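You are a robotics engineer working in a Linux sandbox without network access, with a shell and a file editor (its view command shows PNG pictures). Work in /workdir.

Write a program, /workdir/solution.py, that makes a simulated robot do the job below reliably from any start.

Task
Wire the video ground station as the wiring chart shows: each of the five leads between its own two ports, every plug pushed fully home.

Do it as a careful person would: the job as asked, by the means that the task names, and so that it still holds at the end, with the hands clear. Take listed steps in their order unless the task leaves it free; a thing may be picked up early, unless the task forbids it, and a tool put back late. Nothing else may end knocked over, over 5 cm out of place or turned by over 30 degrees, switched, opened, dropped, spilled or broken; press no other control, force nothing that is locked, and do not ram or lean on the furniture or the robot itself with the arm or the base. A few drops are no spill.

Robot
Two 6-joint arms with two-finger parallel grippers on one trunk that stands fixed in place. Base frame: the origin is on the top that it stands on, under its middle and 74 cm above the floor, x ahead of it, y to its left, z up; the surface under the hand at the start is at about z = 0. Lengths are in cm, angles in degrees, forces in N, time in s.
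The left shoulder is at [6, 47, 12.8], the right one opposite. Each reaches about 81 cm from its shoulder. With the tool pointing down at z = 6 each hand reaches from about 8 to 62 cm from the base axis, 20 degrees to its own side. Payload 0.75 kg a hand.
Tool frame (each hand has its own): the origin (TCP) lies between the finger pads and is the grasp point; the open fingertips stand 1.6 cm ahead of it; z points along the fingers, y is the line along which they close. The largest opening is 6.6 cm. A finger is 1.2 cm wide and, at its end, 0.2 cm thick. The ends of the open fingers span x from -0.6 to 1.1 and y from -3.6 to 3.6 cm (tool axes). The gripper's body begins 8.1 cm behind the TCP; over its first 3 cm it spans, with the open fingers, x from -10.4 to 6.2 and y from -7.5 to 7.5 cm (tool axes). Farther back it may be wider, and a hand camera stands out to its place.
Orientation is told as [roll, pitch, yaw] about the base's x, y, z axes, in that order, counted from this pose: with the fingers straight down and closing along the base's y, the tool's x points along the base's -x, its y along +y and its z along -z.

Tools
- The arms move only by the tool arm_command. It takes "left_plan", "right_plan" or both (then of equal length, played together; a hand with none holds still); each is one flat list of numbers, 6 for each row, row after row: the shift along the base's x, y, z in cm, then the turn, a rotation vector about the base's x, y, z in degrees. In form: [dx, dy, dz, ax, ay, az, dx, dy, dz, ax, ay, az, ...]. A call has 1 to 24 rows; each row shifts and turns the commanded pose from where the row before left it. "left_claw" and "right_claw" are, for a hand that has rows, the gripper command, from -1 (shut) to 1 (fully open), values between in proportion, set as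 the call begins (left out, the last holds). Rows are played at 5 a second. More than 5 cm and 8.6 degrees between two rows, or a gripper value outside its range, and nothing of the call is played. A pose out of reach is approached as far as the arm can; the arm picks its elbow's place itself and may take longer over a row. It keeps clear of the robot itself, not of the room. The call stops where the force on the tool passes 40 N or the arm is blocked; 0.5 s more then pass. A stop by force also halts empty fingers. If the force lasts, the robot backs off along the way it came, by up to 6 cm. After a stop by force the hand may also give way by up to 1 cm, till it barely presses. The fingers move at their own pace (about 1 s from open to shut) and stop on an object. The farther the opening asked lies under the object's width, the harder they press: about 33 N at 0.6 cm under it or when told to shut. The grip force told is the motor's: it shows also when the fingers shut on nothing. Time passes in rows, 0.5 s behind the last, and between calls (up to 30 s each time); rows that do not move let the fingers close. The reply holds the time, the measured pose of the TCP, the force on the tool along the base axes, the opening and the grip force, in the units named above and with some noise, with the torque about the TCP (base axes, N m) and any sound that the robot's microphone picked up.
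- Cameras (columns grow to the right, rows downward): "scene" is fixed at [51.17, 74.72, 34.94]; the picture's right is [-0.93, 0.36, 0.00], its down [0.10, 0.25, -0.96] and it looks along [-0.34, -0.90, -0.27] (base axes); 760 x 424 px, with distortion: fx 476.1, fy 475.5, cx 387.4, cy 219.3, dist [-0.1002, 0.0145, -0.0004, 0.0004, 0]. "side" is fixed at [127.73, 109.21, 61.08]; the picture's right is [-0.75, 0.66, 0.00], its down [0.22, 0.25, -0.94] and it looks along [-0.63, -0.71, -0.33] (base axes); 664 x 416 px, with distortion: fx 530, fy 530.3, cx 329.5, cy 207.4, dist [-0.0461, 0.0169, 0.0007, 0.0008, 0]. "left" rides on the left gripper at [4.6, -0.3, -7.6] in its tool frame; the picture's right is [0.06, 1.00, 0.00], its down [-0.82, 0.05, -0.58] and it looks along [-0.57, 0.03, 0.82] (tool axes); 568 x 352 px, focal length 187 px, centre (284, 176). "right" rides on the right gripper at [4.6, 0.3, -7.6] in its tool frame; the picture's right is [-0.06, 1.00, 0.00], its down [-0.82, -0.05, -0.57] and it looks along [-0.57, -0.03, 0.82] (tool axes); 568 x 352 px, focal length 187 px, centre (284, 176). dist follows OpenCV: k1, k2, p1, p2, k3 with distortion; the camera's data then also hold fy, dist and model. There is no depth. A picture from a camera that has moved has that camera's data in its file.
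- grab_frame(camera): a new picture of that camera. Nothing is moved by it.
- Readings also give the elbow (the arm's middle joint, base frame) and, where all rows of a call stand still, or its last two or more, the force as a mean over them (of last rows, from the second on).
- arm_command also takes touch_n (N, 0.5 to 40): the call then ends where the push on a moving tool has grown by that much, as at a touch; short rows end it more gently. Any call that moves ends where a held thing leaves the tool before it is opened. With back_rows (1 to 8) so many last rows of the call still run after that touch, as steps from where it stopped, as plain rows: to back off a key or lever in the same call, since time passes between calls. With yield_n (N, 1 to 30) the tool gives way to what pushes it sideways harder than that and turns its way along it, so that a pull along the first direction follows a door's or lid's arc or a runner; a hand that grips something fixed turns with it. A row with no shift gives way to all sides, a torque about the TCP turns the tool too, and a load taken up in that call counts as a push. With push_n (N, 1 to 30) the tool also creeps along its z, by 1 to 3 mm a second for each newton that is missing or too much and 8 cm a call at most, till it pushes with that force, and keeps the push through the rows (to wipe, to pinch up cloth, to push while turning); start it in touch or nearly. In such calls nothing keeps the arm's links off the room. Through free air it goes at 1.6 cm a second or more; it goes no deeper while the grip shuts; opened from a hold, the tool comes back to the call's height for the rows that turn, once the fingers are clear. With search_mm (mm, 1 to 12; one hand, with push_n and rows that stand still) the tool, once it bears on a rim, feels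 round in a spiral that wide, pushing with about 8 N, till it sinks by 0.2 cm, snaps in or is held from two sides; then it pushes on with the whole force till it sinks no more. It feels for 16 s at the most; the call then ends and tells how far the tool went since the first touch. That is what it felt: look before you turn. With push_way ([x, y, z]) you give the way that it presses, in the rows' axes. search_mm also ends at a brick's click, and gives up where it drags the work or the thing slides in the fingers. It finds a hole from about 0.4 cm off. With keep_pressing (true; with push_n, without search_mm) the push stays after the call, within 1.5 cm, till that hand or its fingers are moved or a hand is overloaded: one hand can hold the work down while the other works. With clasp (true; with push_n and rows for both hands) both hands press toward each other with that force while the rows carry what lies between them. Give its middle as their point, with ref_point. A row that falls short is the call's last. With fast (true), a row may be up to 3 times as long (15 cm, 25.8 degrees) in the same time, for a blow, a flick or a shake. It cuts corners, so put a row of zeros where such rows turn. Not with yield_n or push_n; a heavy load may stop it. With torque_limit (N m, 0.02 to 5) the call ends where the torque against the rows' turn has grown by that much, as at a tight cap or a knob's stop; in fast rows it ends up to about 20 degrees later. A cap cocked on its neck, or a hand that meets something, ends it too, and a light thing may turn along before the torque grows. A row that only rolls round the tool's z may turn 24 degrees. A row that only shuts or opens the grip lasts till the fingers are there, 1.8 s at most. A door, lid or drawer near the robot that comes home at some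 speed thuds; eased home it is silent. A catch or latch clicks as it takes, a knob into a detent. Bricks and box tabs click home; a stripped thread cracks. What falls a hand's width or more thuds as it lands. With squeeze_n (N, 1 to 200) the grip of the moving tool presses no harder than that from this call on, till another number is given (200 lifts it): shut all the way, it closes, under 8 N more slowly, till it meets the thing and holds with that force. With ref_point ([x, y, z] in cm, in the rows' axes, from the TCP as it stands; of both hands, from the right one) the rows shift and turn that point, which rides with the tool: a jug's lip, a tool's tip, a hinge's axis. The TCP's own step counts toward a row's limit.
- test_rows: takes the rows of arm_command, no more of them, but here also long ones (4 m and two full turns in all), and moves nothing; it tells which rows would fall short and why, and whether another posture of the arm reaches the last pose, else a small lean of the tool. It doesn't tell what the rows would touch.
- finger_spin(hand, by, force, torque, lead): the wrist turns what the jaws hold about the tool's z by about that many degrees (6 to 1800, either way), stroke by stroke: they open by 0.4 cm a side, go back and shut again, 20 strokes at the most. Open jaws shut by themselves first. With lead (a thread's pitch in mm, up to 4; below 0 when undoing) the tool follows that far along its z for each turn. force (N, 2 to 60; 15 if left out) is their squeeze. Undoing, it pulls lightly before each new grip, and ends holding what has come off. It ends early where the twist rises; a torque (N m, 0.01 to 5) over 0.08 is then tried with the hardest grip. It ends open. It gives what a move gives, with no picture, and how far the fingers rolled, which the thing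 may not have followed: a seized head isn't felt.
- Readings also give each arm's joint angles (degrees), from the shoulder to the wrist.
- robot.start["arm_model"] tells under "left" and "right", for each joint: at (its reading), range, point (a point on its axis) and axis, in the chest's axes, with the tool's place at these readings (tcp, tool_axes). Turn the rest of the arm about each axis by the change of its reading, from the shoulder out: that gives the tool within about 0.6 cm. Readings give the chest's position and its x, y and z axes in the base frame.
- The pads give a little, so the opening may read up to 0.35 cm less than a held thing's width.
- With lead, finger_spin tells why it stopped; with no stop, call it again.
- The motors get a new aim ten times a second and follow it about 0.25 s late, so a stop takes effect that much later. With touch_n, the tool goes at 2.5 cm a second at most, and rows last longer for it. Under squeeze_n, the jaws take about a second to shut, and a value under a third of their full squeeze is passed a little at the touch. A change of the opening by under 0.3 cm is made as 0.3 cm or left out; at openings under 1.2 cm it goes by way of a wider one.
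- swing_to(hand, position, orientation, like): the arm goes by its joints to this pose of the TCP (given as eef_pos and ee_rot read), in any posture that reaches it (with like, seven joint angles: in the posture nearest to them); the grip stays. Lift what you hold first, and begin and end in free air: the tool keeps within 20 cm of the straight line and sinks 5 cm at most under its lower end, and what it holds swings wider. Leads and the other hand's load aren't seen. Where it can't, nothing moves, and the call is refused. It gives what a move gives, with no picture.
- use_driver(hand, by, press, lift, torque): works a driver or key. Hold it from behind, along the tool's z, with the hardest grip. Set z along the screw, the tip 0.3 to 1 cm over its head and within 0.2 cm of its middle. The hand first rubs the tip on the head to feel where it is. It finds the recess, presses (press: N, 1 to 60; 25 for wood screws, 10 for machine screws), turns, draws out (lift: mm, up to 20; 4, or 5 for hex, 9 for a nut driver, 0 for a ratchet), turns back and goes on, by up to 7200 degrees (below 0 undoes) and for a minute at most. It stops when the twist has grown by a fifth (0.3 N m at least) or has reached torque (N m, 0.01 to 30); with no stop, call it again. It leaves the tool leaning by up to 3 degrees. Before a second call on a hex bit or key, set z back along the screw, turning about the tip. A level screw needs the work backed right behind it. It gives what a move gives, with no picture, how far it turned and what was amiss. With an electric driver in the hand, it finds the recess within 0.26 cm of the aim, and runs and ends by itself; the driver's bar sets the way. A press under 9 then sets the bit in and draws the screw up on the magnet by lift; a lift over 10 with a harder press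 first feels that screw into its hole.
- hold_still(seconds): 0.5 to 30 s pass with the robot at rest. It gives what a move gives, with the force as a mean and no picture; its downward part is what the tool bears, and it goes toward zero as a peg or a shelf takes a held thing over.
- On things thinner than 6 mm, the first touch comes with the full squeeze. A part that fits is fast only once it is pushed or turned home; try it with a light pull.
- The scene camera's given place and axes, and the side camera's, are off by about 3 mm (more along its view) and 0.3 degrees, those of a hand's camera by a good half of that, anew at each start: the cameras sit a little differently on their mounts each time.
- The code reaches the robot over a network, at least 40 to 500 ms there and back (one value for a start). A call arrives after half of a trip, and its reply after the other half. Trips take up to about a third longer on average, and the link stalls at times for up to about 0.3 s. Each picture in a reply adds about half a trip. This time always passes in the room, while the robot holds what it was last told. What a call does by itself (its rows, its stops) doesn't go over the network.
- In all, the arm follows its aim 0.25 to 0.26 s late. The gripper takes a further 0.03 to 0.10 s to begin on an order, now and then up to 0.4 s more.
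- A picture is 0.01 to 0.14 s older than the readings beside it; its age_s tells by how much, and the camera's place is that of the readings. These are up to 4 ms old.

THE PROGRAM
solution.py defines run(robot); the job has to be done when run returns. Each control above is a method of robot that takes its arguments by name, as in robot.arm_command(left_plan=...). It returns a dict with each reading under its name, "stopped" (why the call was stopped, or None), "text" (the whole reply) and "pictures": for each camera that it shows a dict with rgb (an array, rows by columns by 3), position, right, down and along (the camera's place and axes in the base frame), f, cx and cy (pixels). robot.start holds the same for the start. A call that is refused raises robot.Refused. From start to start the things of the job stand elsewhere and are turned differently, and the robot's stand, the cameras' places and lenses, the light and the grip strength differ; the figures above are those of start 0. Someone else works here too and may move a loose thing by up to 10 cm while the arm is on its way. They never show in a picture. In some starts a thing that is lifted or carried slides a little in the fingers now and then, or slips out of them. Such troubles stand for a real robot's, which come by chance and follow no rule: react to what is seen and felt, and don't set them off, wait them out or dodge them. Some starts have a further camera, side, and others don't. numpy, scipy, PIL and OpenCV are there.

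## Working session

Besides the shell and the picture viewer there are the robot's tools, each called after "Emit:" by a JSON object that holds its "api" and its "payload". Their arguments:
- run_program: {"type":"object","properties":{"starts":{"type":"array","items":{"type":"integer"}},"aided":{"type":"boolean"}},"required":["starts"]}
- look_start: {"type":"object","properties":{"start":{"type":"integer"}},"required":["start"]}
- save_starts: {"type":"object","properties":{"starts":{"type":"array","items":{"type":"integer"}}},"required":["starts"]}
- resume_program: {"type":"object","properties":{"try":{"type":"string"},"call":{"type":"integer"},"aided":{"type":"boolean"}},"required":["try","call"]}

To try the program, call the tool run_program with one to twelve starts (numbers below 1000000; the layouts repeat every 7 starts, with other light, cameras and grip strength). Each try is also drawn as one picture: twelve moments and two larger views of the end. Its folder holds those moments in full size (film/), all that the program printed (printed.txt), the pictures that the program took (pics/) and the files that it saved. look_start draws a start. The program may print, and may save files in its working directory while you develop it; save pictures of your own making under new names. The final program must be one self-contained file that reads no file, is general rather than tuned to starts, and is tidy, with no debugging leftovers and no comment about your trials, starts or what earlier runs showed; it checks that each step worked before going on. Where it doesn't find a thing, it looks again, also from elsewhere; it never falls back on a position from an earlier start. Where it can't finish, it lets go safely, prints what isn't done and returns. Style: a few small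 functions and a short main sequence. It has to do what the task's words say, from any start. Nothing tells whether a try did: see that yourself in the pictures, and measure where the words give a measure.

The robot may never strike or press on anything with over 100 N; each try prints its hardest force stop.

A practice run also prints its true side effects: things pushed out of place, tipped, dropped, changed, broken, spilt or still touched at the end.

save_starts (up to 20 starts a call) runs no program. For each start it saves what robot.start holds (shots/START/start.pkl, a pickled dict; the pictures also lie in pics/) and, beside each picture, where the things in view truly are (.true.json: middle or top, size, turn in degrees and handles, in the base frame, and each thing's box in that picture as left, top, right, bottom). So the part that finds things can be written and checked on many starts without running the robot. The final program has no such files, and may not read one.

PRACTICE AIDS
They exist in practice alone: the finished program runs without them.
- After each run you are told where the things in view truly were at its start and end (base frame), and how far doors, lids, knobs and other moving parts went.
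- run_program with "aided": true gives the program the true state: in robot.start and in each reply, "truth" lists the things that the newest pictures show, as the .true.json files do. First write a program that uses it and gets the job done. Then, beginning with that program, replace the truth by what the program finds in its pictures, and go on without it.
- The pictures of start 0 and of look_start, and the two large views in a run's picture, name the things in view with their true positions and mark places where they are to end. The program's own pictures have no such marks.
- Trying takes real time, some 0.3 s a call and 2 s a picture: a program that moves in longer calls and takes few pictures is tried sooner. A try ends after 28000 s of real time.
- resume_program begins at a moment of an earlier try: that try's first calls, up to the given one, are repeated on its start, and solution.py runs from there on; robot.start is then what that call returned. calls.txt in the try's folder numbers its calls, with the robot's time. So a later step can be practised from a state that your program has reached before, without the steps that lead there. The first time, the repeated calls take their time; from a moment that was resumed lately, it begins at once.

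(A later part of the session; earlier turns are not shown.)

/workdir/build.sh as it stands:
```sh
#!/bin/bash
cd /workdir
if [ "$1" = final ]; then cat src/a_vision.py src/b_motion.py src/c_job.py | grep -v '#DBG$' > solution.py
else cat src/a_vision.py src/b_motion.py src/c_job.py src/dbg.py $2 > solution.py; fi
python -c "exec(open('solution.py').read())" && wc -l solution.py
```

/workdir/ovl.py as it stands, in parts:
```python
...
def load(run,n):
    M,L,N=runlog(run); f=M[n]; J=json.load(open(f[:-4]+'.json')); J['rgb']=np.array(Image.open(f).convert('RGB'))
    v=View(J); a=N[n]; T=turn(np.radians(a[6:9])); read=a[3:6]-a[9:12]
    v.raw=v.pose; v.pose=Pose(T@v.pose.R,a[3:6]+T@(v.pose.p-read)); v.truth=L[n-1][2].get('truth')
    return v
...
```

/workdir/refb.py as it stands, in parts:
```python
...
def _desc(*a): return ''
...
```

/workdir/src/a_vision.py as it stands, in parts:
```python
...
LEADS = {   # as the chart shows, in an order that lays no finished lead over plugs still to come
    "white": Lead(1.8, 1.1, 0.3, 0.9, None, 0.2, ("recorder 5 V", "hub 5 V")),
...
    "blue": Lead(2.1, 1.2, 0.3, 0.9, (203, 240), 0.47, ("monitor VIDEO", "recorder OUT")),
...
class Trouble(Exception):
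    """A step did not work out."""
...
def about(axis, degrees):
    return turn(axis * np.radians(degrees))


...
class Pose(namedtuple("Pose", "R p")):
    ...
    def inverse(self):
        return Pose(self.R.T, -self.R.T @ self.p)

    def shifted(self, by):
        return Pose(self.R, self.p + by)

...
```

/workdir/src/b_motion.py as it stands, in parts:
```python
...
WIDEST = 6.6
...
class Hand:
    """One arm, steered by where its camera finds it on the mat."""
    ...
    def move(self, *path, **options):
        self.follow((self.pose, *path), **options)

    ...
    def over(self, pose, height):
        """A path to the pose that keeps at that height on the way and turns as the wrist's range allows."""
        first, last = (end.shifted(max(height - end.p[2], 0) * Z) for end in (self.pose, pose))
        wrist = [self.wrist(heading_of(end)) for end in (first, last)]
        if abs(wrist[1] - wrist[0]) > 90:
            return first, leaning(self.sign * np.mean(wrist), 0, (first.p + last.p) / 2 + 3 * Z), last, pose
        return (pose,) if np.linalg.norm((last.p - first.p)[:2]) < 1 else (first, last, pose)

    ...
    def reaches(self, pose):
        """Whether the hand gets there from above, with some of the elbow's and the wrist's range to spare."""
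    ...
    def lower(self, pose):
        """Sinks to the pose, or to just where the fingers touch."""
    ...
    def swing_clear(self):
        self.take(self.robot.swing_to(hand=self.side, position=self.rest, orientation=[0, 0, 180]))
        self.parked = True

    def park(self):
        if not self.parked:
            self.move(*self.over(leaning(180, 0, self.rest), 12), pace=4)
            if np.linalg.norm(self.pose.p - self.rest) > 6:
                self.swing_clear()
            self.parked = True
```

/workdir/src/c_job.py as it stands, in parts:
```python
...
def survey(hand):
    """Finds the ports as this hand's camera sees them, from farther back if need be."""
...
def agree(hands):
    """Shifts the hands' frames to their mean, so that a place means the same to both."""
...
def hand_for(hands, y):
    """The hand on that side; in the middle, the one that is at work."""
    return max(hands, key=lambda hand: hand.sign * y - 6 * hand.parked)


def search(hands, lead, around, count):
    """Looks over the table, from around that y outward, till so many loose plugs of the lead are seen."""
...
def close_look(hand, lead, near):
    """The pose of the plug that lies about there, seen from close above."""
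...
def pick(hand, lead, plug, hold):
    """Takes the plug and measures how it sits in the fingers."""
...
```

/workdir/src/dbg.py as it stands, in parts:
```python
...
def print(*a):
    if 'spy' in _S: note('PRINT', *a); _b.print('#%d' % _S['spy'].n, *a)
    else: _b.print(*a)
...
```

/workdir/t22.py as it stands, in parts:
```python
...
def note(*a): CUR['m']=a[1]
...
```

```bash
cd /workdir && cat src/a_vision.py
```

```text
"""Wires the video ground station.

The hand cameras find their true pose from the grid on the cutting mat. In that frame each plug is
picked up, measured in the fingers, lined up with its port and pushed home. Lengths are in cm.
"""
from collections import namedtuple
from contextlib import suppress

import cv2
import numpy as np
from scipy import ndimage, optimize
from scipy.spatial.transform import Rotation

X, Y, Z = np.eye(3)
CELL = 5.0              # pitch of the mat's grid
MAT_LEFT = 33           # how far it runs to the left of the station's middle; the border beyond is off that pitch
CLEAR_ROWS = 135        # rows of a hand picture that the fingers leave free
BODY, RELIEF = 2.8, 1.0  # lengths of a plug's body and of its strain relief

Lead = namedtuple("Lead", "width height corner pin hues purity ports")
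LEADS = {   # as the chart shows, in an order that lays no finished lead over plugs still to come
    "white": Lead(1.8, 1.1, 0.3, 0.9, None, 0.2, ("recorder 5 V", "hub 5 V")),
    "red": Lead(1.32, 1.32, 0.5, 1.0, (-9, 10), 0.4, ("monitor 12 V", "hub 12 V")),
    "blue": Lead(2.1, 1.2, 0.3, 0.9, (203, 240), 0.47, ("monitor VIDEO", "recorder OUT")),
    "yellow": Lead(1.32, 1.32, 0.5, 1.4, (38, 70), 0.33, ("recorder IN", "receiver VIDEO")),
    "green": Lead(1.32, 1.32, 0.5, 1.0, (108, 162), 0.24, ("hub 9 V", "receiver 9 V")),
}
HDMI, USB, BARREL, JACK = (1.6, 0.65, 0.02), (1.36, 0.61, 0.02), (0.72, 0.72, 0.36), (0.52, 0.52, 0.26)
PANEL = {   # the station's front: each port's distance from the middle of the row, and its rim
    "monitor VIDEO": (-23.4, HDMI), "monitor 12 V": (-18.4, BARREL),
    "recorder OUT": (-11.6, HDMI), "recorder 5 V": (-7.2, USB), "recorder IN": (-3.1, JACK),
    "hub 12 V": (1.7, BARREL), "hub 5 V": (5.9, USB), "hub 9 V": (10.1, BARREL),
    "receiver VIDEO": (15.0, JACK), "receiver AUDIO": (19.2, JACK), "receiver 9 V": (23.4, BARREL),
}


class Trouble(Exception):
    """A step did not work out."""


# ---------------------------------------------------------------- geometry

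def turn(vector):
    return Rotation.from_rotvec(vector).as_matrix()


def turn_of(matrix):
    return Rotation.from_matrix(matrix).as_rotvec()


def about(axis, degrees):
    return turn(axis * np.radians(degrees))


def bearing(direction):
    return np.degrees(np.arctan2(direction[1], direction[0]))


def wrapped(value, period=360):
    return (value + period / 2) % period - period / 2


def ramp(value, zero, one):
    return np.clip((value - zero) / (one - zero), 0, 1)


def best_of(fits):
    """Of pairs of a pose and its score, the one that scores highest."""
    return max(fits, key=lambda fit: fit[1])


class Pose(namedtuple("Pose", "R p")):
    def __matmul__(self, other):
        return Pose(self.R @ other.R, self(other.p))

    def __call__(self, points):
        return np.asarray(points, float) @ self.R.T + self.p

    def inverse(self):
        return Pose(self.R.T, -self.R.T @ self.p)

    def shifted(self, by):
        return Pose(self.R, self.p + by)

    def nudged(self, by):
        """Turned by by[:3] and shifted by by[3:], both in its own axes."""
        return self @ Pose(turn(by[:3]), np.asarray(by[3:], float))

    def rolled(self, angle):
        return self.nudged([angle, 0, 0, 0, 0, 0])

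    @property
    def roll(self):
        return np.arctan2(self.R[2, 1], self.R[2, 2])


def ahead(distance):
    return Pose(np.eye(3), distance * X)


def ring(x, width, height, corner, count=24):
    """Points on a rounded rectangle across the x axis."""
    a = (np.arange(count) + 0.5) * 2 * np.pi / count
    c, s = np.cos(a), np.sin(a)
    return np.c_[np.full(count, x), np.sign(c) * (width / 2 - corner) + corner * c,
                 np.sign(s) * (height / 2 - corner) + corner * s]


class View:
    """A hand camera's picture and the pose it was taken from."""

    def __init__(self, picture):
        self.rgb = picture["rgb"].astype(np.float32)
        self.f = picture["f"]
        self.middle = np.array([picture["cx"], picture["cy"]]) - 0.5
        axes = np.array([picture["right"], picture["down"], picture["along"]]).T
        self.pose = Pose(turn(turn_of(axes)), np.array(picture["position"], float))
        top = cv2.blur(self.rgb[:CLEAR_ROWS], (5, 5)).reshape(-1, 3)
        colour = np.ptp(top, axis=1) / (top.max(1) + 10)
        self.grey = np.median(top[colour <= max(0.2, np.quantile(colour, 0.2))], axis=0) + 1

    def pixels(self, points):
        q = (np.asarray(points, float) - self.pose.p) @ self.pose.R
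        return self.middle + self.f * q[..., :2] / np.maximum(q[..., 2:], 0.1)

    def sample(self, image, points):
        return lookup(image, self.pixels(points))


def lookup(image, pixels):
    pixels = pixels.astype(np.float32)
    return cv2.remap(image, pixels[..., 0], pixels[..., 1], cv2.INTER_LINEAR)


# ---------------------------------------------------------------- the camera's true pose, from the mat

def line_filter(angle):
    y, x = np.mgrid[-10:11, -10:11]
    s = (x * np.cos(angle) + y * np.sin(angle)) / 1.15
    t = (y * np.cos(angle) - x * np.sin(angle)) / 4.0
    bell = np.exp(-(s ** 2 + t ** 2) / 2)
    kernel = bell * (np.average(s ** 2, weights=bell) - s ** 2)
    return (kernel / np.linalg.norm(kernel)).astype(np.float32)


LINE_FILTERS = [line_filter(k * np.pi / 24) for k in range(24)]


def grid_marks(view):
    """Points on thin bright lines of the mat: their rays, their normals in the picture, their weights."""
    rgb = view.rgb[:CLEAR_ROWS + 10]
    tone = np.sqrt(rgb.mean(2) + 10)
    response = np.array([cv2.filter2D(tone, -1, k) for k in LINE_FILTERS])
    soft, smooth = cv2.GaussianBlur(rgb, (0, 0), 1), cv2.GaussianBlur(tone, (0, 0), 1)
    soft /= view.grey
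    plain = ndimage.maximum_filter(np.ptp(soft, axis=2) / (soft.max(2) + 0.1), 7) < 0.27
    plain &= ndimage.maximum_filter(smooth, 7) < 1.25 * ndimage.minimum_filter(smooth, 7)
    plain &= soft.mean(2) > 0.3
    plain[:4] = plain[-10:] = plain[:, :4] = plain[:, -4:] = False
    noise = 1.48 * np.median(np.abs(response[::6, plain])) if plain.any() else 1
    v, u = np.nonzero(plain & (response.max(0) > 4 * noise))
    k = response[:, v, u].argmax(0)
    best = response[k, v, u]

    def peak(before, after):
        return 0.5 * (before - after) / np.minimum(before - 2 * best + after, -1e-6)

    angle = (k + peak(response[k - 1, v, u], response[(k + 1) % 24, v, u])) * np.pi / 24
    normal = np.c_[np.cos(angle), np.sin(angle)]
    step = np.where(np.abs(normal[:, :1]) > np.abs(normal[:, 1:]), [1, 0], [0, 1])
    before, after = (response[k, v + s * step[:, 1], u + s * step[:, 0]] for s in (-1, 1))
    pixel = np.c_[u, v] + peak(before, after)[:, None] * step
    crest = (best > before) & (best >= after)
    rays = np.c_[(pixel - view.middle) / view.f, np.ones(len(pixel))]
    return rays[crest], normal[crest], np.minimum(best[crest] / noise / 10, 1)


def skews(marks, R):
    """For each mark, its angle to the likelier set of grid lines, and the axis on which those are spaced."""
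    rays, normal, _ = marks
    planes = np.array([np.cross(rays, R.T @ along) for along in (Y, X)])
    skew = (planes[..., 0] * normal[:, 1] - planes[..., 1] * normal[:, 0]) / np.linalg.norm(planes[..., :2], axis=2)
    axis = np.abs(skew).argmin(0)
    return np.choose(axis, skew), axis


def on_mat(marks, pose):
    rays = marks[0] @ pose.R.T
    return rays, pose.p + rays * (pose.p[2] / np.maximum(-rays[:, 2], 0.05))[:, None]


def fit_grid(marks, pose, grid, f, scales):
    """Pulls the marks onto the nearest grid lines; gives the pose and the support found for it."""
    each = np.arange(len(marks[0]))
    for scale in scales:
        skew, axis = skews(marks, pose.R)
        rays, line = on_mat(marks, pose)
        line[each, axis] -= wrapped(line[each, axis] - grid[axis], CELL)
        line[:, 2] = 0
        along = np.eye(3)[1 - axis]
        plane = np.cross(line - pose.p, along)
        gain = f / np.linalg.norm((plane @ pose.R)[:, :2], axis=1)
        miss = (plane * rays).sum(1) * gain
        slope = np.c_[np.cross(rays, plane), np.cross(rays, along)].T * gain
        weight = marks[2] * np.exp(-0.5 * (skew / (0.06 + 0.008 * scale)) ** 2) / (1 + (miss / scale) ** 2) ** 2
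        damping = scale ** 2 * np.diag([1000, 1000, 1000, 3, 3, 3])
        step = -np.linalg.solve((slope * weight) @ slope.T + damping, (slope * weight) @ miss)
        pose = Pose(turn(step[:3]) @ pose.R, pose.p + step[3:])
    return pose, min(weight.sum(), 8 * weight[axis == 0].sum(), 4 * weight[axis == 1].sum())


def locate(view, grid, border):
    """Corrects the view's pose if enough of the mat shows. With no grid given, its lines lie where they are seen."""
    marks = grid_marks(view)
    marks = [part[on_mat(marks, view.pose)[1][:, 1] < border] for part in marks]
    doubt, count = ([0.05] * 3 + [2, 2, 0.8], 120) if grid is None else ([0.04] * 3 + [0.6] * 3, 24)
    lines = np.zeros(2) if grid is None else grid
    starts = [Pose(turn(e[:3]) @ view.pose.R, view.pose.p + e[3:])
              for e in np.r_[np.zeros((1, 6)), np.random.default_rng(0).normal(size=(count, 6)) * doubt]]
    few = [part[::len(part) // 600 + 1] for part in marks]
    fits = [fit_grid(few, start, lines, view.f, (12, 10, 8, 6, 4, 3, 2, 1.5, 1)) for start in starts]
    pose, support = fit_grid(marks, best_of(fits)[0], lines, view.f, (1.5, 1, 1) + (0.7,) * 5)
    view.support, view.supports = support, (round(support), round(marks[2].sum()))  #DBG
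    if support < 300:
        if grid is None:
            raise Trouble("the mat's grid is not made out")
        return grid
    slip = (pose.p - view.pose.p)[:2]
    kept = 0 * slip if grid is None else wrapped(slip, CELL)
    view.pose = pose.shifted(np.r_[kept - slip, 0])
    return wrapped(-slip, CELL) if grid is None else grid


# ---------------------------------------------------------------- the ports

def rim_points(width, height, corner):
    """Five points on each of a port's four sides, for three loops: on its bright rim, inside and outside."""
    loops = []
    for grow in (0, -0.13, 0.13):
        t = np.linspace(-0.6, 0.6, 5)
        side = np.c_[np.cos(t), np.sin(t)] if corner > 0.1 else np.c_[np.ones(5), t]
        sides = np.array([side @ about(Z, a)[:2, :2] for a in (0, 90, 180, 270)])
        loops.append(np.insert(sides * [width / 2 + grow, height / 2 + grow], 0, 0, axis=2))
    return np.array(loops)


PORT_RIMS = np.array([rim_points(*rim) + at * Y for at, rim in PANEL.values()])


def rough_panel(views, tones, step=0.08):
    """Sweeps an upright plane through the room till rims show on it at the panel's spacing."""
    xs = np.arange(7, min(view.pose.p[0] for view in views) - 7, 0.1)
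    y, z = np.meshgrid(np.arange(-36, 36, step), np.arange(1, 7, step))
    taps = {rim: np.round(rim_points(*rim)[:, :, ::2, :0:-1] / step).astype(int) for _, rim in PANEL.values()}
    votes = np.zeros((len(xs), *y.shape), np.float32)
    for x, layer in zip(xs, votes):
        for view, tone in zip(views, tones):
            face = np.pad(lookup(tone, 3 * view.pixels(np.dstack([x + 0 * y, y, z])) + 1), 14) / 3
            hits = {}
            for rim, loops in taps.items():
                on, inside, outside = (np.array([sum(face[14 + i:i - 14, 14 + j:j - 14] for i, j in side)
                                                 for side in loop]) for loop in loops)
                hits[rim] = ramp(on.min(0) - inside.mean(0) - np.ptp(outside, axis=0) / 2, 0, 0.3)
            layer += sum(np.roll(hits[rim], -round(at / step), 1) for at, rim in PANEL.values())
    best, k = votes.max(), np.unravel_index(votes.argmax(), votes.shape)
    votes[tuple(slice(max(i - 8, 0), i + 9) for i in k)] = 0
    note("votes", best, votes.max())  #DBG
    if best < 1.4 * votes.max() + 1:
        raise Trouble("the ports are not made out")
    return np.array([xs[k[0]], y[k[1:]], z[k[1:]]])


def find_ports(views):
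    """Fits the row of rims to the views; gives, by name, the pose in which a plug enters each port."""
    tones = [np.log(cv2.resize(v.rgb.mean(2), None, fx=3, fy=3, interpolation=cv2.INTER_CUBIC).clip(0) + 20)
             for v in views]

    def contrast(place):
        points = Pose(about(Z, place[3]), place[:3])(PORT_RIMS).reshape(1, -1, 3)
        tone = np.array([lookup(t, 3 * v.pixels(points) + 1) for v, t in zip(views, tones)])
        on, inside, outside = np.moveaxis(tone.reshape(len(views), *PORT_RIMS.shape[:-1]).mean(4), 2, 0)
        return (on - (inside + outside) / 2).clip(-0.5, 0.5).mean(2), (on - inside).min(2) > 0.03

    place = np.r_[rough_panel(views, tones), 0]
    for size in (1, 0.3):
        seen = contrast(place)[1]
        simplex = place + size * np.r_[np.zeros((1, 4)), np.diag([0.1, 0.05, 0.05, 0.3])]
        place = optimize.minimize(lambda q: -contrast(q)[0][seen].sum(), place, method="Nelder-Mead",
                                  options={"initial_simplex": simplex, "xatol": 0.002}).x
    note("panel", place, contrast(place)[1].sum(0))  #DBG
    panel = Pose(about(Z, place[3]), place[:3])
    return {name: panel @ Pose(about(Z, 180), at * Y) for name, (at, _) in PANEL.items()}


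# ---------------------------------------------------------------- the plugs

def solids(lead):
    """A plug's body, strain relief and first bit of cord; x points to its tip."""
    back = -BODY / 2
    return [np.r_[ring(-back, *lead[:3]), ring(back, *lead[:3])],
            np.r_[ring(back, 0.9, 0.9, 0.45), ring(back - RELIEF, 0.6, 0.6, 0.3)],
            np.r_[ring(back - RELIEF, 0.44, 0.44, 0.22), ring(back - RELIEF - 0.5, 0.44, 0.44, 0.22)]]


SOLIDS = {lead: solids(lead) for lead in LEADS.values()}


def tint(view, lead):
    """How much each pixel has the lead's colour: about 1 more on the lead than on the mat beside it."""
    hue, purity, value = cv2.split(cv2.cvtColor(cv2.GaussianBlur(view.rgb, (0, 0), 0.6) / view.grey, cv2.COLOR_RGB2HSV))
    if lead.hues is None:
        return np.log2(value + 0.15) * 1.2 - 0.3 - 2 * ramp(purity - lead.purity, 0.05, 0.2) * ramp(value, 0.3, 0.6)
    beyond = np.abs(wrapped(hue - sum(lead.hues) / 2)) - (lead.hues[1] - lead.hues[0]) / 2
    like = ramp(beyond, 6, 0) * ramp(purity - lead.purity, -0.1, 0.1) * ramp(value, 0.1, 0.2)
    chroma = like * purity * value
    return like * ramp(chroma / (ndimage.maximum_filter(cv2.GaussianBlur(chroma, (0, 0), 1), 5) + 1e-3), 0.2, 0.55)


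def outline(view, lead, pose):
    """Points of the plug (in its own frame) on its silhouette, and the outward normals in the picture."""
    hulls = []
    for solid in SOLIDS[lead]:
        pixel = view.pixels(pose(solid))
        order = cv2.convexHull(pixel.astype(np.float32), returnPoints=False)[:, 0]
        side = pixel[np.roll(order, -1)] - pixel[order]
        length = np.linalg.norm(side, axis=1) + 1e-9
        hulls.append((solid[order], pixel[order], side[:, ::-1] * [1, -1] / length[:, None], length))
    points, normals = [], []
    for hull in hulls[:2]:
        corners, _, normal, length = hull
        run = np.r_[0, np.cumsum(length)]
        at = np.arange(0, run[-1], max(1.5, run[-1] / 150))
        loop = np.array([np.interp(at, run, np.r_[c, c[0]]) for c in corners.T]).T
        pixel = view.pixels(pose(loop))
        free = np.all([(pixel @ h[2].T - (h[1] * h[2]).sum(1)).max(1) > 1 for h in hulls if h is not hull], axis=0)
        points.append(loop[free])
        normals.append(normal[np.searchsorted(run, at, "right") - 1][free])
    return np.vstack(points), np.vstack(normals)


def across(image, pixels, normals, offsets):
    return lookup(image, pixels[:, None] + np.asarray(offsets)[None, :, None] * normals[:, None])


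def overlap(view, mask, lead, pose, reach=2.5):
    """How well the lead's colour fills the plug's silhouette and ends at it, 1 at best."""
    points, normals = outline(view, lead, pose)
    if len(points) < 8:
        return 0.0
    inside, outside = across(mask, view.pixels(pose(points)), normals, [-reach, reach]).T
    return (inside - outside).clip(-1, 1).mean()


def fit_plug(view, mask, lead, guess, spread):
    """Fits the plug's silhouette to the picture's edges; spread tells how far the guess may be off."""
    pose, prior = guess, np.diag(1 / np.square(spread))
    for reach in (5, 4, 3, 2, 2, 2, 2):
        points, normals = outline(view, lead, pose)
        if len(points) < 8:
            return pose, 0.0
        pixels = view.pixels(pose(points))
        t = np.arange(-reach, reach + 0.1, 0.25)
        change = across(view.rgb, pixels, normals, t + 0.75) - across(view.rgb, pixels, normals, t - 0.75)
        inside = np.minimum(across(mask, pixels, normals, t - 1.75), across(mask, pixels, normals, t - 3))
        edge = np.linalg.norm(change, axis=2) * ramp(inside - across(mask, pixels, normals, t + 2), 0, 0.5)
        strongest = edge.max(1) + 1e-6
        near = (edge / strongest[:, None] - 0.6).clip(0) * (np.abs(t - t[edge.argmax(1)][:, None]) < 1.6) + 1e-9
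        miss = near @ t / near.sum(1)
        moved = np.array([view.pixels(pose.nudged(e)(points)) for e in 1e-3 * np.eye(6)])
        slope = ((moved - pixels) * normals).sum(2) / 1e-3
        weight = ramp(strongest, 0, 25) / (1 + (miss / (0.4 * reach)) ** 2) ** 2
        off = guess.inverse() @ pose
        pull = (slope * weight) @ miss - prior @ np.r_[turn_of(off.R), off.p]
        pose = pose.nudged(np.linalg.solve((slope * weight) @ slope.T + prior, pull))
    return pose, overlap(view, mask, lead, pose, 1.5)


LYING = (0.005, 0.01, 0.5, 0.5, 0.5, 0.01)  # doubt of a plug's roll, pitch, yaw (rad) and x, y, z: flat on the mat
ROLLING = (0.4, *LYING[1:])                 # the same for a plug that is nearly round
LOOSE = (0.01, 0.2, 0.2, 0.5, 0.5, 0.5)     # and where it need not lie flat


def find_plugs(view, lead, front):
    """The poses of the lead's plugs that lie on the table in front of the station."""
    mask, level = tint(view, lead), lead.height / 2
    mask[CLEAR_ROWS + 40:] = 0
    y, x = np.meshgrid(view.pose.p[1] + np.arange(-28, 28, 0.1), np.arange(front + 1.5, 46, 0.1))
    top = view.sample(mask, np.dstack([x, y, level + 0 * x])) > 0.5
    top = ndimage.binary_closing(ndimage.binary_opening(top), iterations=4)     # bridges a cord that lies across
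    bulk = cv2.GaussianBlur(ndimage.distance_transform_edt(top) * 0.1, (0, 0), 4)
    peaks = np.argwhere((bulk == ndimage.maximum_filter(bulk, 19)) & (bulk > 0.25))
    found = []
    for i, j in sorted(peaks, key=lambda k: -bulk[tuple(k)])[:8]:
        poses = [Pose(about(Z, a), np.array([x[i, j], y[i, j], level])).nudged([0, 0, 0, along, aside, 0])
                 for a in range(0, 360, 12) for along in (-0.6, 0.1, 0.8) for aside in (-0.35, 0, 0.35)]
        poses.sort(key=lambda pose: -overlap(view, mask, lead, pose, 3.5))
        fits = [fit_plug(view, mask, lead, pose.nudged([0, 0, a, 0, 0, 0]), LYING)
                for pose in poses[:3] for a in (0, np.pi)]
        pose, match = best_of(fits)
        note("cand", pose.p, bearing(pose.R[:, 0]) % 360, [round(float(match), 2), round(float(max([f[1] for f in fits if f[0].R[:, 0] @ pose.R[:, 0] < 0] + [0])), 2)])  #DBG
        if match > 0.55 and all(np.linalg.norm(pose.p - other.p) > 1.2 for other in found):
            found.append(pose)
    return found


def fit_flat(view, mask, lead, guess):
    """The plug's best pose flat on the mat, where the guess shows in the view."""
    sight = guess.p - view.pose.p
    flat = Pose(about(Z, bearing(guess.R[:, 0])), guess.p + sight * (lead.height / 2 - guess.p[2]) / sight[2])
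    rolls, spread = ((0, 0.4, 0.8, -0.4), ROLLING) if lead.width == lead.height else ((0,), LYING)
    return best_of(fit_plug(view, mask, lead, flat.rolled(roll), spread) for roll in rolls)[0]


def refit(view, lead, guess, gripped=False):
    """The plug's pose in a near view, with its roll left out: flat on the mat, unless it is clearly propped up."""
    mask, starts = tint(view, lead), [guess]
    if guess.p[2] < 2:
        flat = fit_flat(view, mask, lead, guess)
        starts = [flat, guess.rolled(flat.roll)]
    plug, match = best_of(fit_plug(view, mask, lead, start, LOOSE) for start in starts)
    note("refit", match, _desc(plug), _true(lead, plug))  #DBG
    if match < 0.4:
        raise Trouble("the plug is not where it was seen")
    witnesses = (plug, guess) if gripped else (plug,)   # the fingers' shadow may make it seem raised
    raised = min(pose.p[2] + BODY / 2 * abs(pose.R[2, 0]) for pose in witnesses) - lead.height / 2
    if raised < 0.033 * np.linalg.norm(plug.p - view.pose.p):
        plug = fit_flat(view, mask, lead, plug)
    return plug.rolled(-plug.roll)
```

```bash
cd /workdir && cat src/b_motion.py; cat src/dbg.py; cat src/x3.py
```

```text
# ---------------------------------------------------------------- the hands

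DOWN = np.diag([-1.0, 1, -1])
WIDEST = 6.6
FINGERTIPS = np.array([0.5, 0, 1.6])    # in the tool's frame
HULL = [(x, y, z) for z, half, span in ((-8.1, 7.5, (-10.4, 6.2)), (-3, 3.5, (-1, 2)))
        for x in np.linspace(*span, 5) for y in np.linspace(-half, half, 5)]
STILL = np.zeros(6)
JOINTS = [0, 1, 3, 4, 5, 6]             # those of the readings that move
STIFFNESS = np.array([1.25, 4.5, 4.5, 1.25, 1.25, 0.4])     # theirs, in N m per degree
STRAIN = 6.8                            # degrees that the first joint can be held back before the arm counts as blocked


def leaning(heading, tilt, place):
    """A tool pose whose fingers lean toward the heading, with the camera behind them."""
    return Pose(about(Z, heading) @ about(Y, -tilt) @ DOWN, np.array(place, float))


def heading_of(tool):
    return bearing(tool.R[:, 1]) - 90


def step_between(start, end):
    """The row that leads from one pose to another."""
    return np.r_[end.p - start.p, np.degrees(turn_of(end.R @ start.R.T))]


class Arm:
    """The geometry of an arm whose joints give way like springs."""

    def __init__(self, model):
        self.at, self.points, axes = (np.array(model[key], float)[JOINTS] for key in ("at", "point", "axis"))
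        self.axes = axes / np.linalg.norm(axes, axis=1)[:, None]
        self.tcp = np.array(model["tcp"], float)

    def links(self, angles):
        pose = Pose(np.eye(3), np.zeros(3))
        for axis, point, angle in zip(self.axes, self.points, angles - self.at):
            pose = pose @ Pose(about(axis, angle), point - about(axis, angle) @ point)
            yield pose

    def tool(self, angles):
        return list(self.links(angles))[-1] @ Pose(np.eye(3), self.tcp)

    def turns(self, angles, row, force):
        """How far to turn the joints' aims so that the tool makes that step and presses that much harder."""
        links, tcp = list(self.links(angles)), self.tool(angles).p
        axes = np.array([link.R @ axis for link, axis in zip(links, self.axes)])
        levers = np.cross(axes, [tcp - link(point) for link, point in zip(links, self.points)])
        return np.linalg.solve(np.c_[np.radians(levers), axes].T, row) + levers @ force / 100 / STIFFNESS


class Hand:
    """One arm, steered by where its camera finds it on the mat."""

    def __init__(self, robot, side):
        self.robot, self.side, self.sign = robot, side, 1 if side == "left" else -1
        self.arm = Arm(robot.start["arm_model"][side])
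        self.take(robot.start)
        self.mount = self.read.inverse() @ View(robot.start["pictures"][side]).pose
        self.twist, self.offset, self.usual = np.eye(3), np.zeros(3), np.zeros(3)   # errors of the readings
        self.grid = self.ports = self.partner = None
        self.rest, self.parked = [28, 36 * self.sign, 22], False

    def take(self, reply):
        angles = Rotation.from_euler("xyz", reply[self.side + "_ee_rot"], degrees=True)
        self.read = Pose(angles.as_matrix() @ DOWN, np.array(reply[self.side + "_eef_pos"], float))
        self.joints = np.array(reply[self.side + "_joint angles"], float)[JOINTS]
        self.opening = reply[self.side + "_opening"]
        self.force = np.array(reply[self.side + "_contact_force"], float)
        self.stopped, self.heard = reply.get("stopped"), str(reply.get("heard"))

    @property
    def pose(self):
        return Pose(self.twist @ self.read.R, self.read.p + self.offset)

    @property
    def front(self):
        return max(port.p[0] for port in self.ports.values())

    @property
    def middle(self):
        return np.mean([port.p[1] for port in self.ports.values()])

    def look(self):
        view = View(self.robot.grab_frame(camera=self.side)["pictures"][self.side])
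        view.pose = self.pose @ self.mount
        self.grid = locate(view, self.grid, self.middle + MAT_LEFT if self.ports else np.inf)
        stray = (view.pose @ self.mount.inverse()).p - self.read.p - self.usual
        view.pose = view.pose.shifted(-np.round(stray / CELL) * [CELL, CELL, 0])     # all cells look alike
        true = view.pose @ self.mount.inverse()
        self.twist, self.offset = true.R @ self.read.R.T, true.p - self.read.p
        note("look", self.robot.n, view.supports[:2], "tcp", true.p, "twist", np.degrees(turn_of(self.twist)), "off", self.offset)  #DBG
        return view

    def play(self, rows, **options):
        if self.parked:
            self.partner.park()
            self.parked = False
        for first in range(0, len(rows), 24):
            plan = {self.side + "_plan": [float(n) for n in np.ravel(rows[first:first + 24])]}
            reply = self.robot.arm_command(**plan, **options)
            if "is stretched" in reply["text"]:     # from there it could not even rise
                reply = self.robot.arm_command(**{self.side + "_plan": [0, 3 * self.sign, 0, 0, 0, 0]})
                reply["stopped"] = "out of reach"
            self.take(reply)
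            if self.stopped:
                return

    def follow(self, path, pace=2.5, rest=0, **options):
        """Plays the steps from each pose of the path to the next."""
        rows = []
        for start, end in zip(path, path[1:]):
            step = step_between(start, end)
            count = int(max(np.linalg.norm(step[:3]) / pace, np.linalg.norm(step[3:]) / 8)) + 1
            rows += [step / count] * count
        self.play(rows + [STILL] * rest, **options)

    def move(self, *path, **options):
        self.follow((self.pose, *path), **options)

    def wrist(self, heading):
        """The heading, counted so that it has no jump within the wrist's range."""
        return wrapped(self.sign * heading - 300) + 300

    def over(self, pose, height):
        """A path to the pose that keeps at that height on the way and turns as the wrist's range allows."""
        first, last = (end.shifted(max(height - end.p[2], 0) * Z) for end in (self.pose, pose))
        wrist = [self.wrist(heading_of(end)) for end in (first, last)]
        if abs(wrist[1] - wrist[0]) > 90:
            return first, leaning(self.sign * np.mean(wrist), 0, (first.p + last.p) / 2 + 3 * Z), last, pose
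        return (pose,) if np.linalg.norm((last.p - first.p)[:2]) < 1 else (first, last, pose)

    def look_from(self, pose):
        self.move(*self.over(pose, 8), rest=1)
        return self.look()

    def reaches(self, pose):
        """Whether the hand gets there from above, with some of the elbow's and the wrist's range to spare."""
        self.partner.park()
        beyond = Pose(about(Z, -12 * self.sign) @ pose.R, pose.p + [0, -2.5 * self.sign, 6])
        path = (self.pose, *self.over(pose, 8), beyond)
        rows = [step_between(start, end) for start, end in zip(path, path[1:])]
        reply = self.robot.test_rows(**{self.side + "_plan": [float(n) for n in np.ravel(rows)]})
        note("test", self.side, pose.p, heading_of(pose) % 360, reply["text"][:200].replace("\n", " | "))  #DBG
        return "fall short" not in reply["text"]

    def clears(self, pose):
        """Whether the gripper keeps off the devices, their aerials and the screen."""
        x, y, z = np.transpose(pose(HULL) - [self.front, self.middle, 0])
        return np.all(z > np.select([(x > 1) | (abs(y) > 28.5), (x > -2.5) | (abs(y) < 10)], [0, 8.5], 15.5))

    def grip(self, opening):
        self.play([STILL] * 2, **{self.side + "_claw": 2 * min(opening, WIDEST) / WIDEST - 1})

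    def lower(self, pose):
        """Sinks to the pose, or to just where the fingers touch."""
        self.move(pose.shifted(0.8 * Z), pace=0.4, touch_n=12)
        idle = self.force[2]
        for _ in range(14):
            if self.stopped or self.force[2] - idle > 4:
                return self.play([np.r_[0.1 * Z, 0, 0, 0]])
            short = pose.p - self.pose.p
            if short[2] > 0:
                return
            self.play([np.r_[short[:2] * 0.5 * (short[2] < -0.5), -0.13, 0, 0, 0]])

    def swing_clear(self):
        self.take(self.robot.swing_to(hand=self.side, position=self.rest, orientation=[0, 0, 180]))
        self.parked = True

    def park(self):
        if not self.parked:
            self.move(*self.over(leaning(180, 0, self.rest), 12), pace=4)
            if np.linalg.norm(self.pose.p - self.rest) > 6:
                self.swing_clear()
            self.parked = True


import pickle as _pickle, time as _time, builtins as _b, traceback as _tb
np.set_printoptions(precision=2, suppress=True, linewidth=220, legacy='1.25')
_LOG, _NOTES, _S, _CAP = [], [], {}, 850
def note(*a):
    _NOTES.append(' '.join(('%.2f' % x if isinstance(x, (float, np.floating)) else str(x)) for x in a))
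def print(*a):
    if 'spy' in _S: note('PRINT', *a); _b.print('#%d' % _S['spy'].n, *a)
    else: _b.print(*a)
class _Cap(BaseException): pass
class _Spy:
    def __init__(s, robot): s._r = robot; s.start = robot.start; s.Refused = robot.Refused; s.n = 0; s.truth = robot.start.get('truth'); _S['spy'] = s
    def __getattr__(s, name):
        def call(**k):
            s.n += 1
            if s.n > _CAP: raise _Cap()
            try: r = getattr(s._r, name)(**k)
            except Exception as e: _LOG.append(('refused', k, {'text': str(e)})); note('REFUSED', name, e); raise
            _LOG.append((name, k, {a: b for a, b in r.items() if a != 'pictures'}))
            if r.get('truth'): s.truth = r['truth']
            if name == 'grab_frame': _S['side'] = k['camera']
            if 't' in r and name != 'test_rows':
                h = k.get('hand') or ('left' if 'left_plan' in k else 'right')
                extra = [l[:150] for l in r['text'].split('\n') if not l.startswith(('left_', 'right_', 'chest', 't:', 'left joints', 'right joints', 'stops so far'))]
                d = np.reshape(k.get(h + '_plan', [0] * 6), (-1, 6))
                note(f"  #{s.n} t={r['t']:.0f} {h[0]} {len(d)}x", d.sum(0), f"p={r[h+'_eef_pos']} r={r[h+'_ee_rot']} F={r[h+'_contact_force']} o={r[h+'_opening']} w={r[h+'_joint angles'][-1]}", extra or '')
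            return r
        return call
def _dump():
    open('notes.txt', 'w').write('\n'.join(_NOTES) + '\n'); _pickle.dump(_LOG, open('log.pkl', 'wb'))
def _desc(p): return f"{p.p} hd {bearing(p.R[:,0])%360:.1f} pitch {np.degrees(np.arcsin(-p.R[2,0])):.1f}"
def _true(lead, pose):
    if 'spy' not in _S: return ''
    colour = [c for c in LEADS if LEADS[c] is lead][0]
    T = [t for t in _S['spy'].truth or [] if t['name'] == colour + ' plug']
    if not T: return ''
    grid = _S['hands'][_S['side']].grid
    off = np.r_[wrapped(grid - [0.5, 2.0], 5), 0]
    c = pose([(lead.pin - 1) / 2, 0, 0]) - off
    t = min(T, key=lambda t: np.linalg.norm(np.array(t['centre']) - c))
    return f"TRUE d={c - t['centre']} yaw {(t['yaw'] + 90) % 360} pitch {90 - t['tilt']}"
_init = Hand.__init__
def _new(s, robot, side): _init(s, robot, side); _S.setdefault('hands', {})[side] = s
Hand.__init__ = _new
if 'run' in globals():
    _run = run
    def run(robot):
        try: _run(_Spy(robot))
        except _Cap: print('call cap')
        except BaseException: note(_tb.format_exc()); raise
        finally: _dump()

# practice only: shuffle the leads with the robot, then do the job
_CAP = 1500
_job = _run
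def _run(robot):
    rng = np.random.default_rng(int(robot.start["pictures"]["left"]["rgb"].astype(np.int64).sum()))
    hands = left, right = Hand(robot, "left"), Hand(robot, "right")
    left.partner, right.partner = right, left
    for hand in hands: hand.swing_clear()
    for hand in hands: survey(hand)
    agree(hands)
    lanes = dict(blue=-27, red=-14, white=-1, yellow=12, green=25)
    for colour in rng.permutation(list(LEADS))[:4]:
        lead = LEADS[colour]
        plugs = sorted(search(hands, lead, lanes[colour], 2), key=lambda p: p.p[1])
        centre = Pose(about(Z, 180 + rng.uniform(-35, 35)), np.array([rng.uniform(18, 29), lanes[colour] + rng.uniform(-7, 7), lead.height / 2]))
        targets = [centre @ Pose(np.eye(3), np.array([0, s * 3.1, 0])) for s in (1, -1)]
        pairs = list(zip(plugs, targets))
        if len(plugs) == 2 and centre.p[1] > np.mean([p.p[1] for p in plugs]): pairs.reverse()
        for plug, target in pairs:
            note("SHUFFLE", colour, _desc(plug), _desc(target))
            hand = None
            try:
                plug = close_look(hand_for(hands, plug.p[1] + target.p[1]), lead, plug)
                name = min(hands[0].ports, key=lambda n: abs(hands[0].ports[n].p[1] - target.p[1]))
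                hand, hold, _ = choose_hold(hands, lead, plug, name)
                grip = pick(hand, lead, plug, hold)
                for k in range(5):
                    pose = target @ grip.plug.inverse()
                    if hand.reaches(pose): break
                    target = Pose(about(Z, -10 * -hand.sign) @ target.R, target.p + [-0.5, 0.5 * hand.sign, 0])
                else:
                    raise Trouble("cannot lay it there")
                hand.move(*hand.over(pose.shifted(2.5 * Z), 7), pace=1.5)
                hand.lower(pose)
            except Trouble as trouble:
                note("shuffle trouble", trouble)
            if hand:
                hand.grip(lead.width + 1.1)
                hand.move(hand.pose.shifted(-4.5 * hand.pose.R[:, 2]), pace=1)
    for hand in hands: hand.grip(WIDEST); hand.park()
    robot.grab_frame(camera="scene")
    print("shuffled")
    _job(robot)
```

View /workdir/start0/pics/000_scene.png

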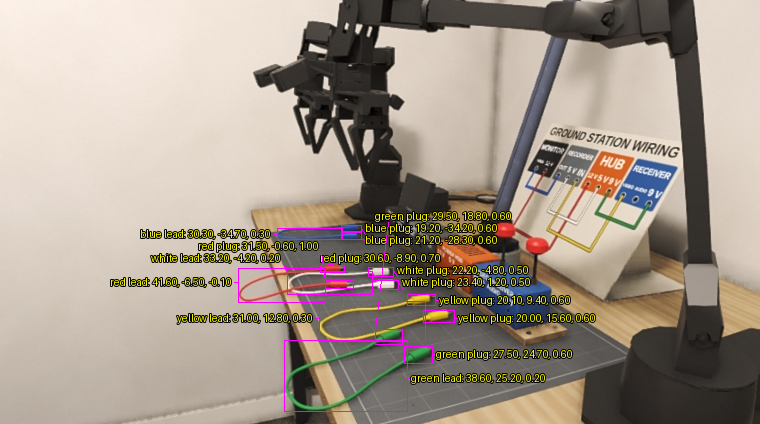

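```bash
cd /workdir && ls shots | head -40 | tr '\n' ' '; python - <<'E'
import json,glob
for s in range(7):
    f=glob.glob(f'shots/{s}/pics/*scene*.true.json') or glob.glob(f'shots/{s}/*scene*.true.json')
    if not f: print(s,'none'); continue
    T=json.load(open(f[0]))
    T=T if isinstance(T,list) else T.get('things',T)
    out=[]
    for c in ['blue','red','white','yellow','green']:
        P=sorted([t for t in T if t['name']==c+' plug'],key=lambda t:t['centre'][1])
        out.append(c[0]+':'+' '.join('(%.0f,%.1f,%.1f|%.0f)'%(*t['centre'],(t['yaw']+90)%360) for t in P))
    print(s,'  '.join(out))
E
```

```text
0 1 10 11 12 13 2 3 4 5 6 7 8 9 0 b:(19,-34.2,0.6|161) (21,-28.3,0.6|161)  r:(31,-8.9,0.7|175) (32,-0.6,1.0|164)  w:(22,-4.8,0.5|168) (23,1.2,0.5|165)  y:(20,9.4,0.6|182) (20,15.6,0.6|182)  g:(30,18.8,0.6|199) (28,24.7,0.6|199)
1 b:(22,-29.2,0.6|199) (22,-22.9,0.6|201)  r:(20,-18.0,0.7|180) (18,-12.7,0.6|184)  w:(21,-7.3,0.5|190) (20,-1.2,0.5|190)  y:(20,8.5,0.6|196) (19,14.4,0.6|196)  g:(27,17.4,0.6|190) (26,23.5,0.6|190)
2 b:(26,-31.1,0.6|197) (22,-25.6,0.6|189)  r:(23,-19.3,0.6|151) (26,-13.9,0.6|150)  w:(22,-4.1,0.5|191) (20,2.0,0.5|191)  y:(19,9.7,0.6|190) (18,15.8,0.6|190)  g:(22,25.2,0.6|208) (19,30.7,0.6|208)
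3 b:(16,-34.5,0.6|176) (17,-28.3,0.6|176)  r:(20,-17.4,0.6|204) (17,-11.8,0.6|204)  w:(23,-7.1,0.5|184) (23,-0.9,0.5|184)  y:(20,7.8,0.6|166) (22,13.8,0.6|166)  g:(23,18.6,0.6|204) (20,24.3,0.6|204)
4 b:(18,-27.3,0.6|168) (19,-21.3,0.6|168)  r:(27,-18.3,0.6|204) (24,-12.6,0.6|204)  w:(24,-5.6,0.5|211) (21,-0.3,0.5|211)  y:(25,6.9,0.6|202) (23,12.7,0.6|202)  g:(17,25.3,0.6|171) (18,31.4,0.6|171)
5 b:(26,-28.2,0.6|180) (26,-22.0,0.6|180)  r:(25,-17.6,0.6|198) (24,-12.0,0.7|194)  w:(17,-2.8,0.5|153) (20,2.9,0.5|153)  y:(24,9.4,0.6|186) (23,15.6,0.6|186)  g:(19,25.6,0.6|184) (18,31.8,0.6|184)
6 b:(20,-29.7,0.6|186) (19,-23.5,0.6|183)  r:(17,-19.3,0.6|177) (18,-13.1,0.6|177)  w:(17,-3.1,0.5|181) (18,3.2,0.5|181)  y:(20,10.2,0.6|156) (22,15.9,0.6|157)  g:(22,21.3,0.6|170) (23,27.4,0.6|170)
```

```bash
cd /workdir && ls runs | tail -8; ls runs/$(ls runs | tail -1) | head -20; cat seg.py | head -30
```

```text
027_start204
027_start205
027_start206
027_start207
027_start208
027_start209
027_start210
027_start211
calls.txt
film
film.png
log.pkl
notes.txt
pics
printed.txt
solution.py
import sys,re
run,a,b=sys.argv[1],int(sys.argv[2]),int(sys.argv[3]); skip=sys.argv[4].split(',') if len(sys.argv)>4 else []
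n=0
for l in open('runs/'+run+'/notes.txt'):
    m=re.match(r'(?:  #|look )(\d+)',l)
    if m: n=int(m[1])
    if a<=n<=b and not any(l.strip().startswith(s) for s in skip): print(l.rstrip()[:int(sys.argv[5]) if len(sys.argv)>5 else 170])
```

```bash
cd /workdir && cat > src/x4.py <<'E'

# practice only: lay one lead on each side toward the middle and far out, then do the job
_CAP = 1500
_job = _run
def _run(robot):
    rng = np.random.default_rng(int(robot.start["pictures"]["left"]["rgb"].astype(np.int64).sum()))
    others = [t for t in robot.start["truth"] if t["name"].endswith(" plug")]
    hands = left, right = Hand(robot, "left"), Hand(robot, "right")
    left.partner, right.partner = right, left
    for hand in hands: hand.swing_clear()
    for hand in hands: survey(hand)
    agree(hands)
    lanes = dict(blue=-28, red=-15, white=-1, yellow=12, green=25)
    placed = []
    for colour in (rng.choice(["red", "red", "blue"]), rng.choice(["yellow", "yellow", "green"])):
        lead = LEADS[colour]
        plugs = sorted(search(hands, lead, lanes[colour], 2), key=lambda p: p.p[1])
        taken = [np.array(t["centre"]) for t in others if not t["name"].startswith(colour)] + placed
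        for k in range(300):
            centre = Pose(about(Z, 180 + rng.uniform(-30, 30)), np.array([rng.uniform(22, 32), lanes[colour] - np.sign(lanes[colour]) * rng.uniform(6, 12), lead.height / 2]))
            targets = [centre @ Pose(np.eye(3), np.array([0, s * 3.1, 0])) for s in (1, -1)]
            if all(np.linalg.norm(t.p - o) > 5.5 for t in targets for o in taken): break
        else: continue
        placed += [t.p for t in targets]
        pairs = list(zip(plugs, targets))
        if len(plugs) == 2 and centre.p[1] > np.mean([p.p[1] for p in plugs]): pairs.reverse()
        for plug, target in pairs:
            note("SHUFFLE", colour, _desc(plug), _desc(target))
            hand = None
            try:
                plug = close_look(hand_for(hands, plug.p[1] + target.p[1]), lead, plug)
                name = min(hands[0].ports, key=lambda n: abs(hands[0].ports[n].p[1] - target.p[1]))
                hand, hold, _ = _choose(hands, lead, plug, name)
                grip = pick(hand, lead, plug, hold)
                for k in range(5):
                    pose = target @ grip.plug.inverse()
                    if hand.reaches(pose): break
                    target = Pose(about(Z, -10 * -hand.sign) @ target.R, target.p + [-0.5, 0.5 * hand.sign, 0])
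                else:
                    raise Trouble("cannot lay it there")
                hand.move(*hand.over(pose.shifted(2.5 * Z), 7), pace=1.5)
                hand.lower(pose)
            except Trouble as trouble:
                note("shuffle trouble", trouble)
            if hand:
                hand.grip(lead.width + 1.1)
                hand.move(hand.pose.shifted(-4.5 * hand.pose.R[:, 2]), pace=1)
    for hand in hands: hand.grip(WIDEST); hand.park()
    robot.grab_frame(camera="scene")
    print("shuffled")
    _job(robot)
_choose = choose_hold
E
./build.sh dev src/x4.py
```

```text
1040 solution.py
```

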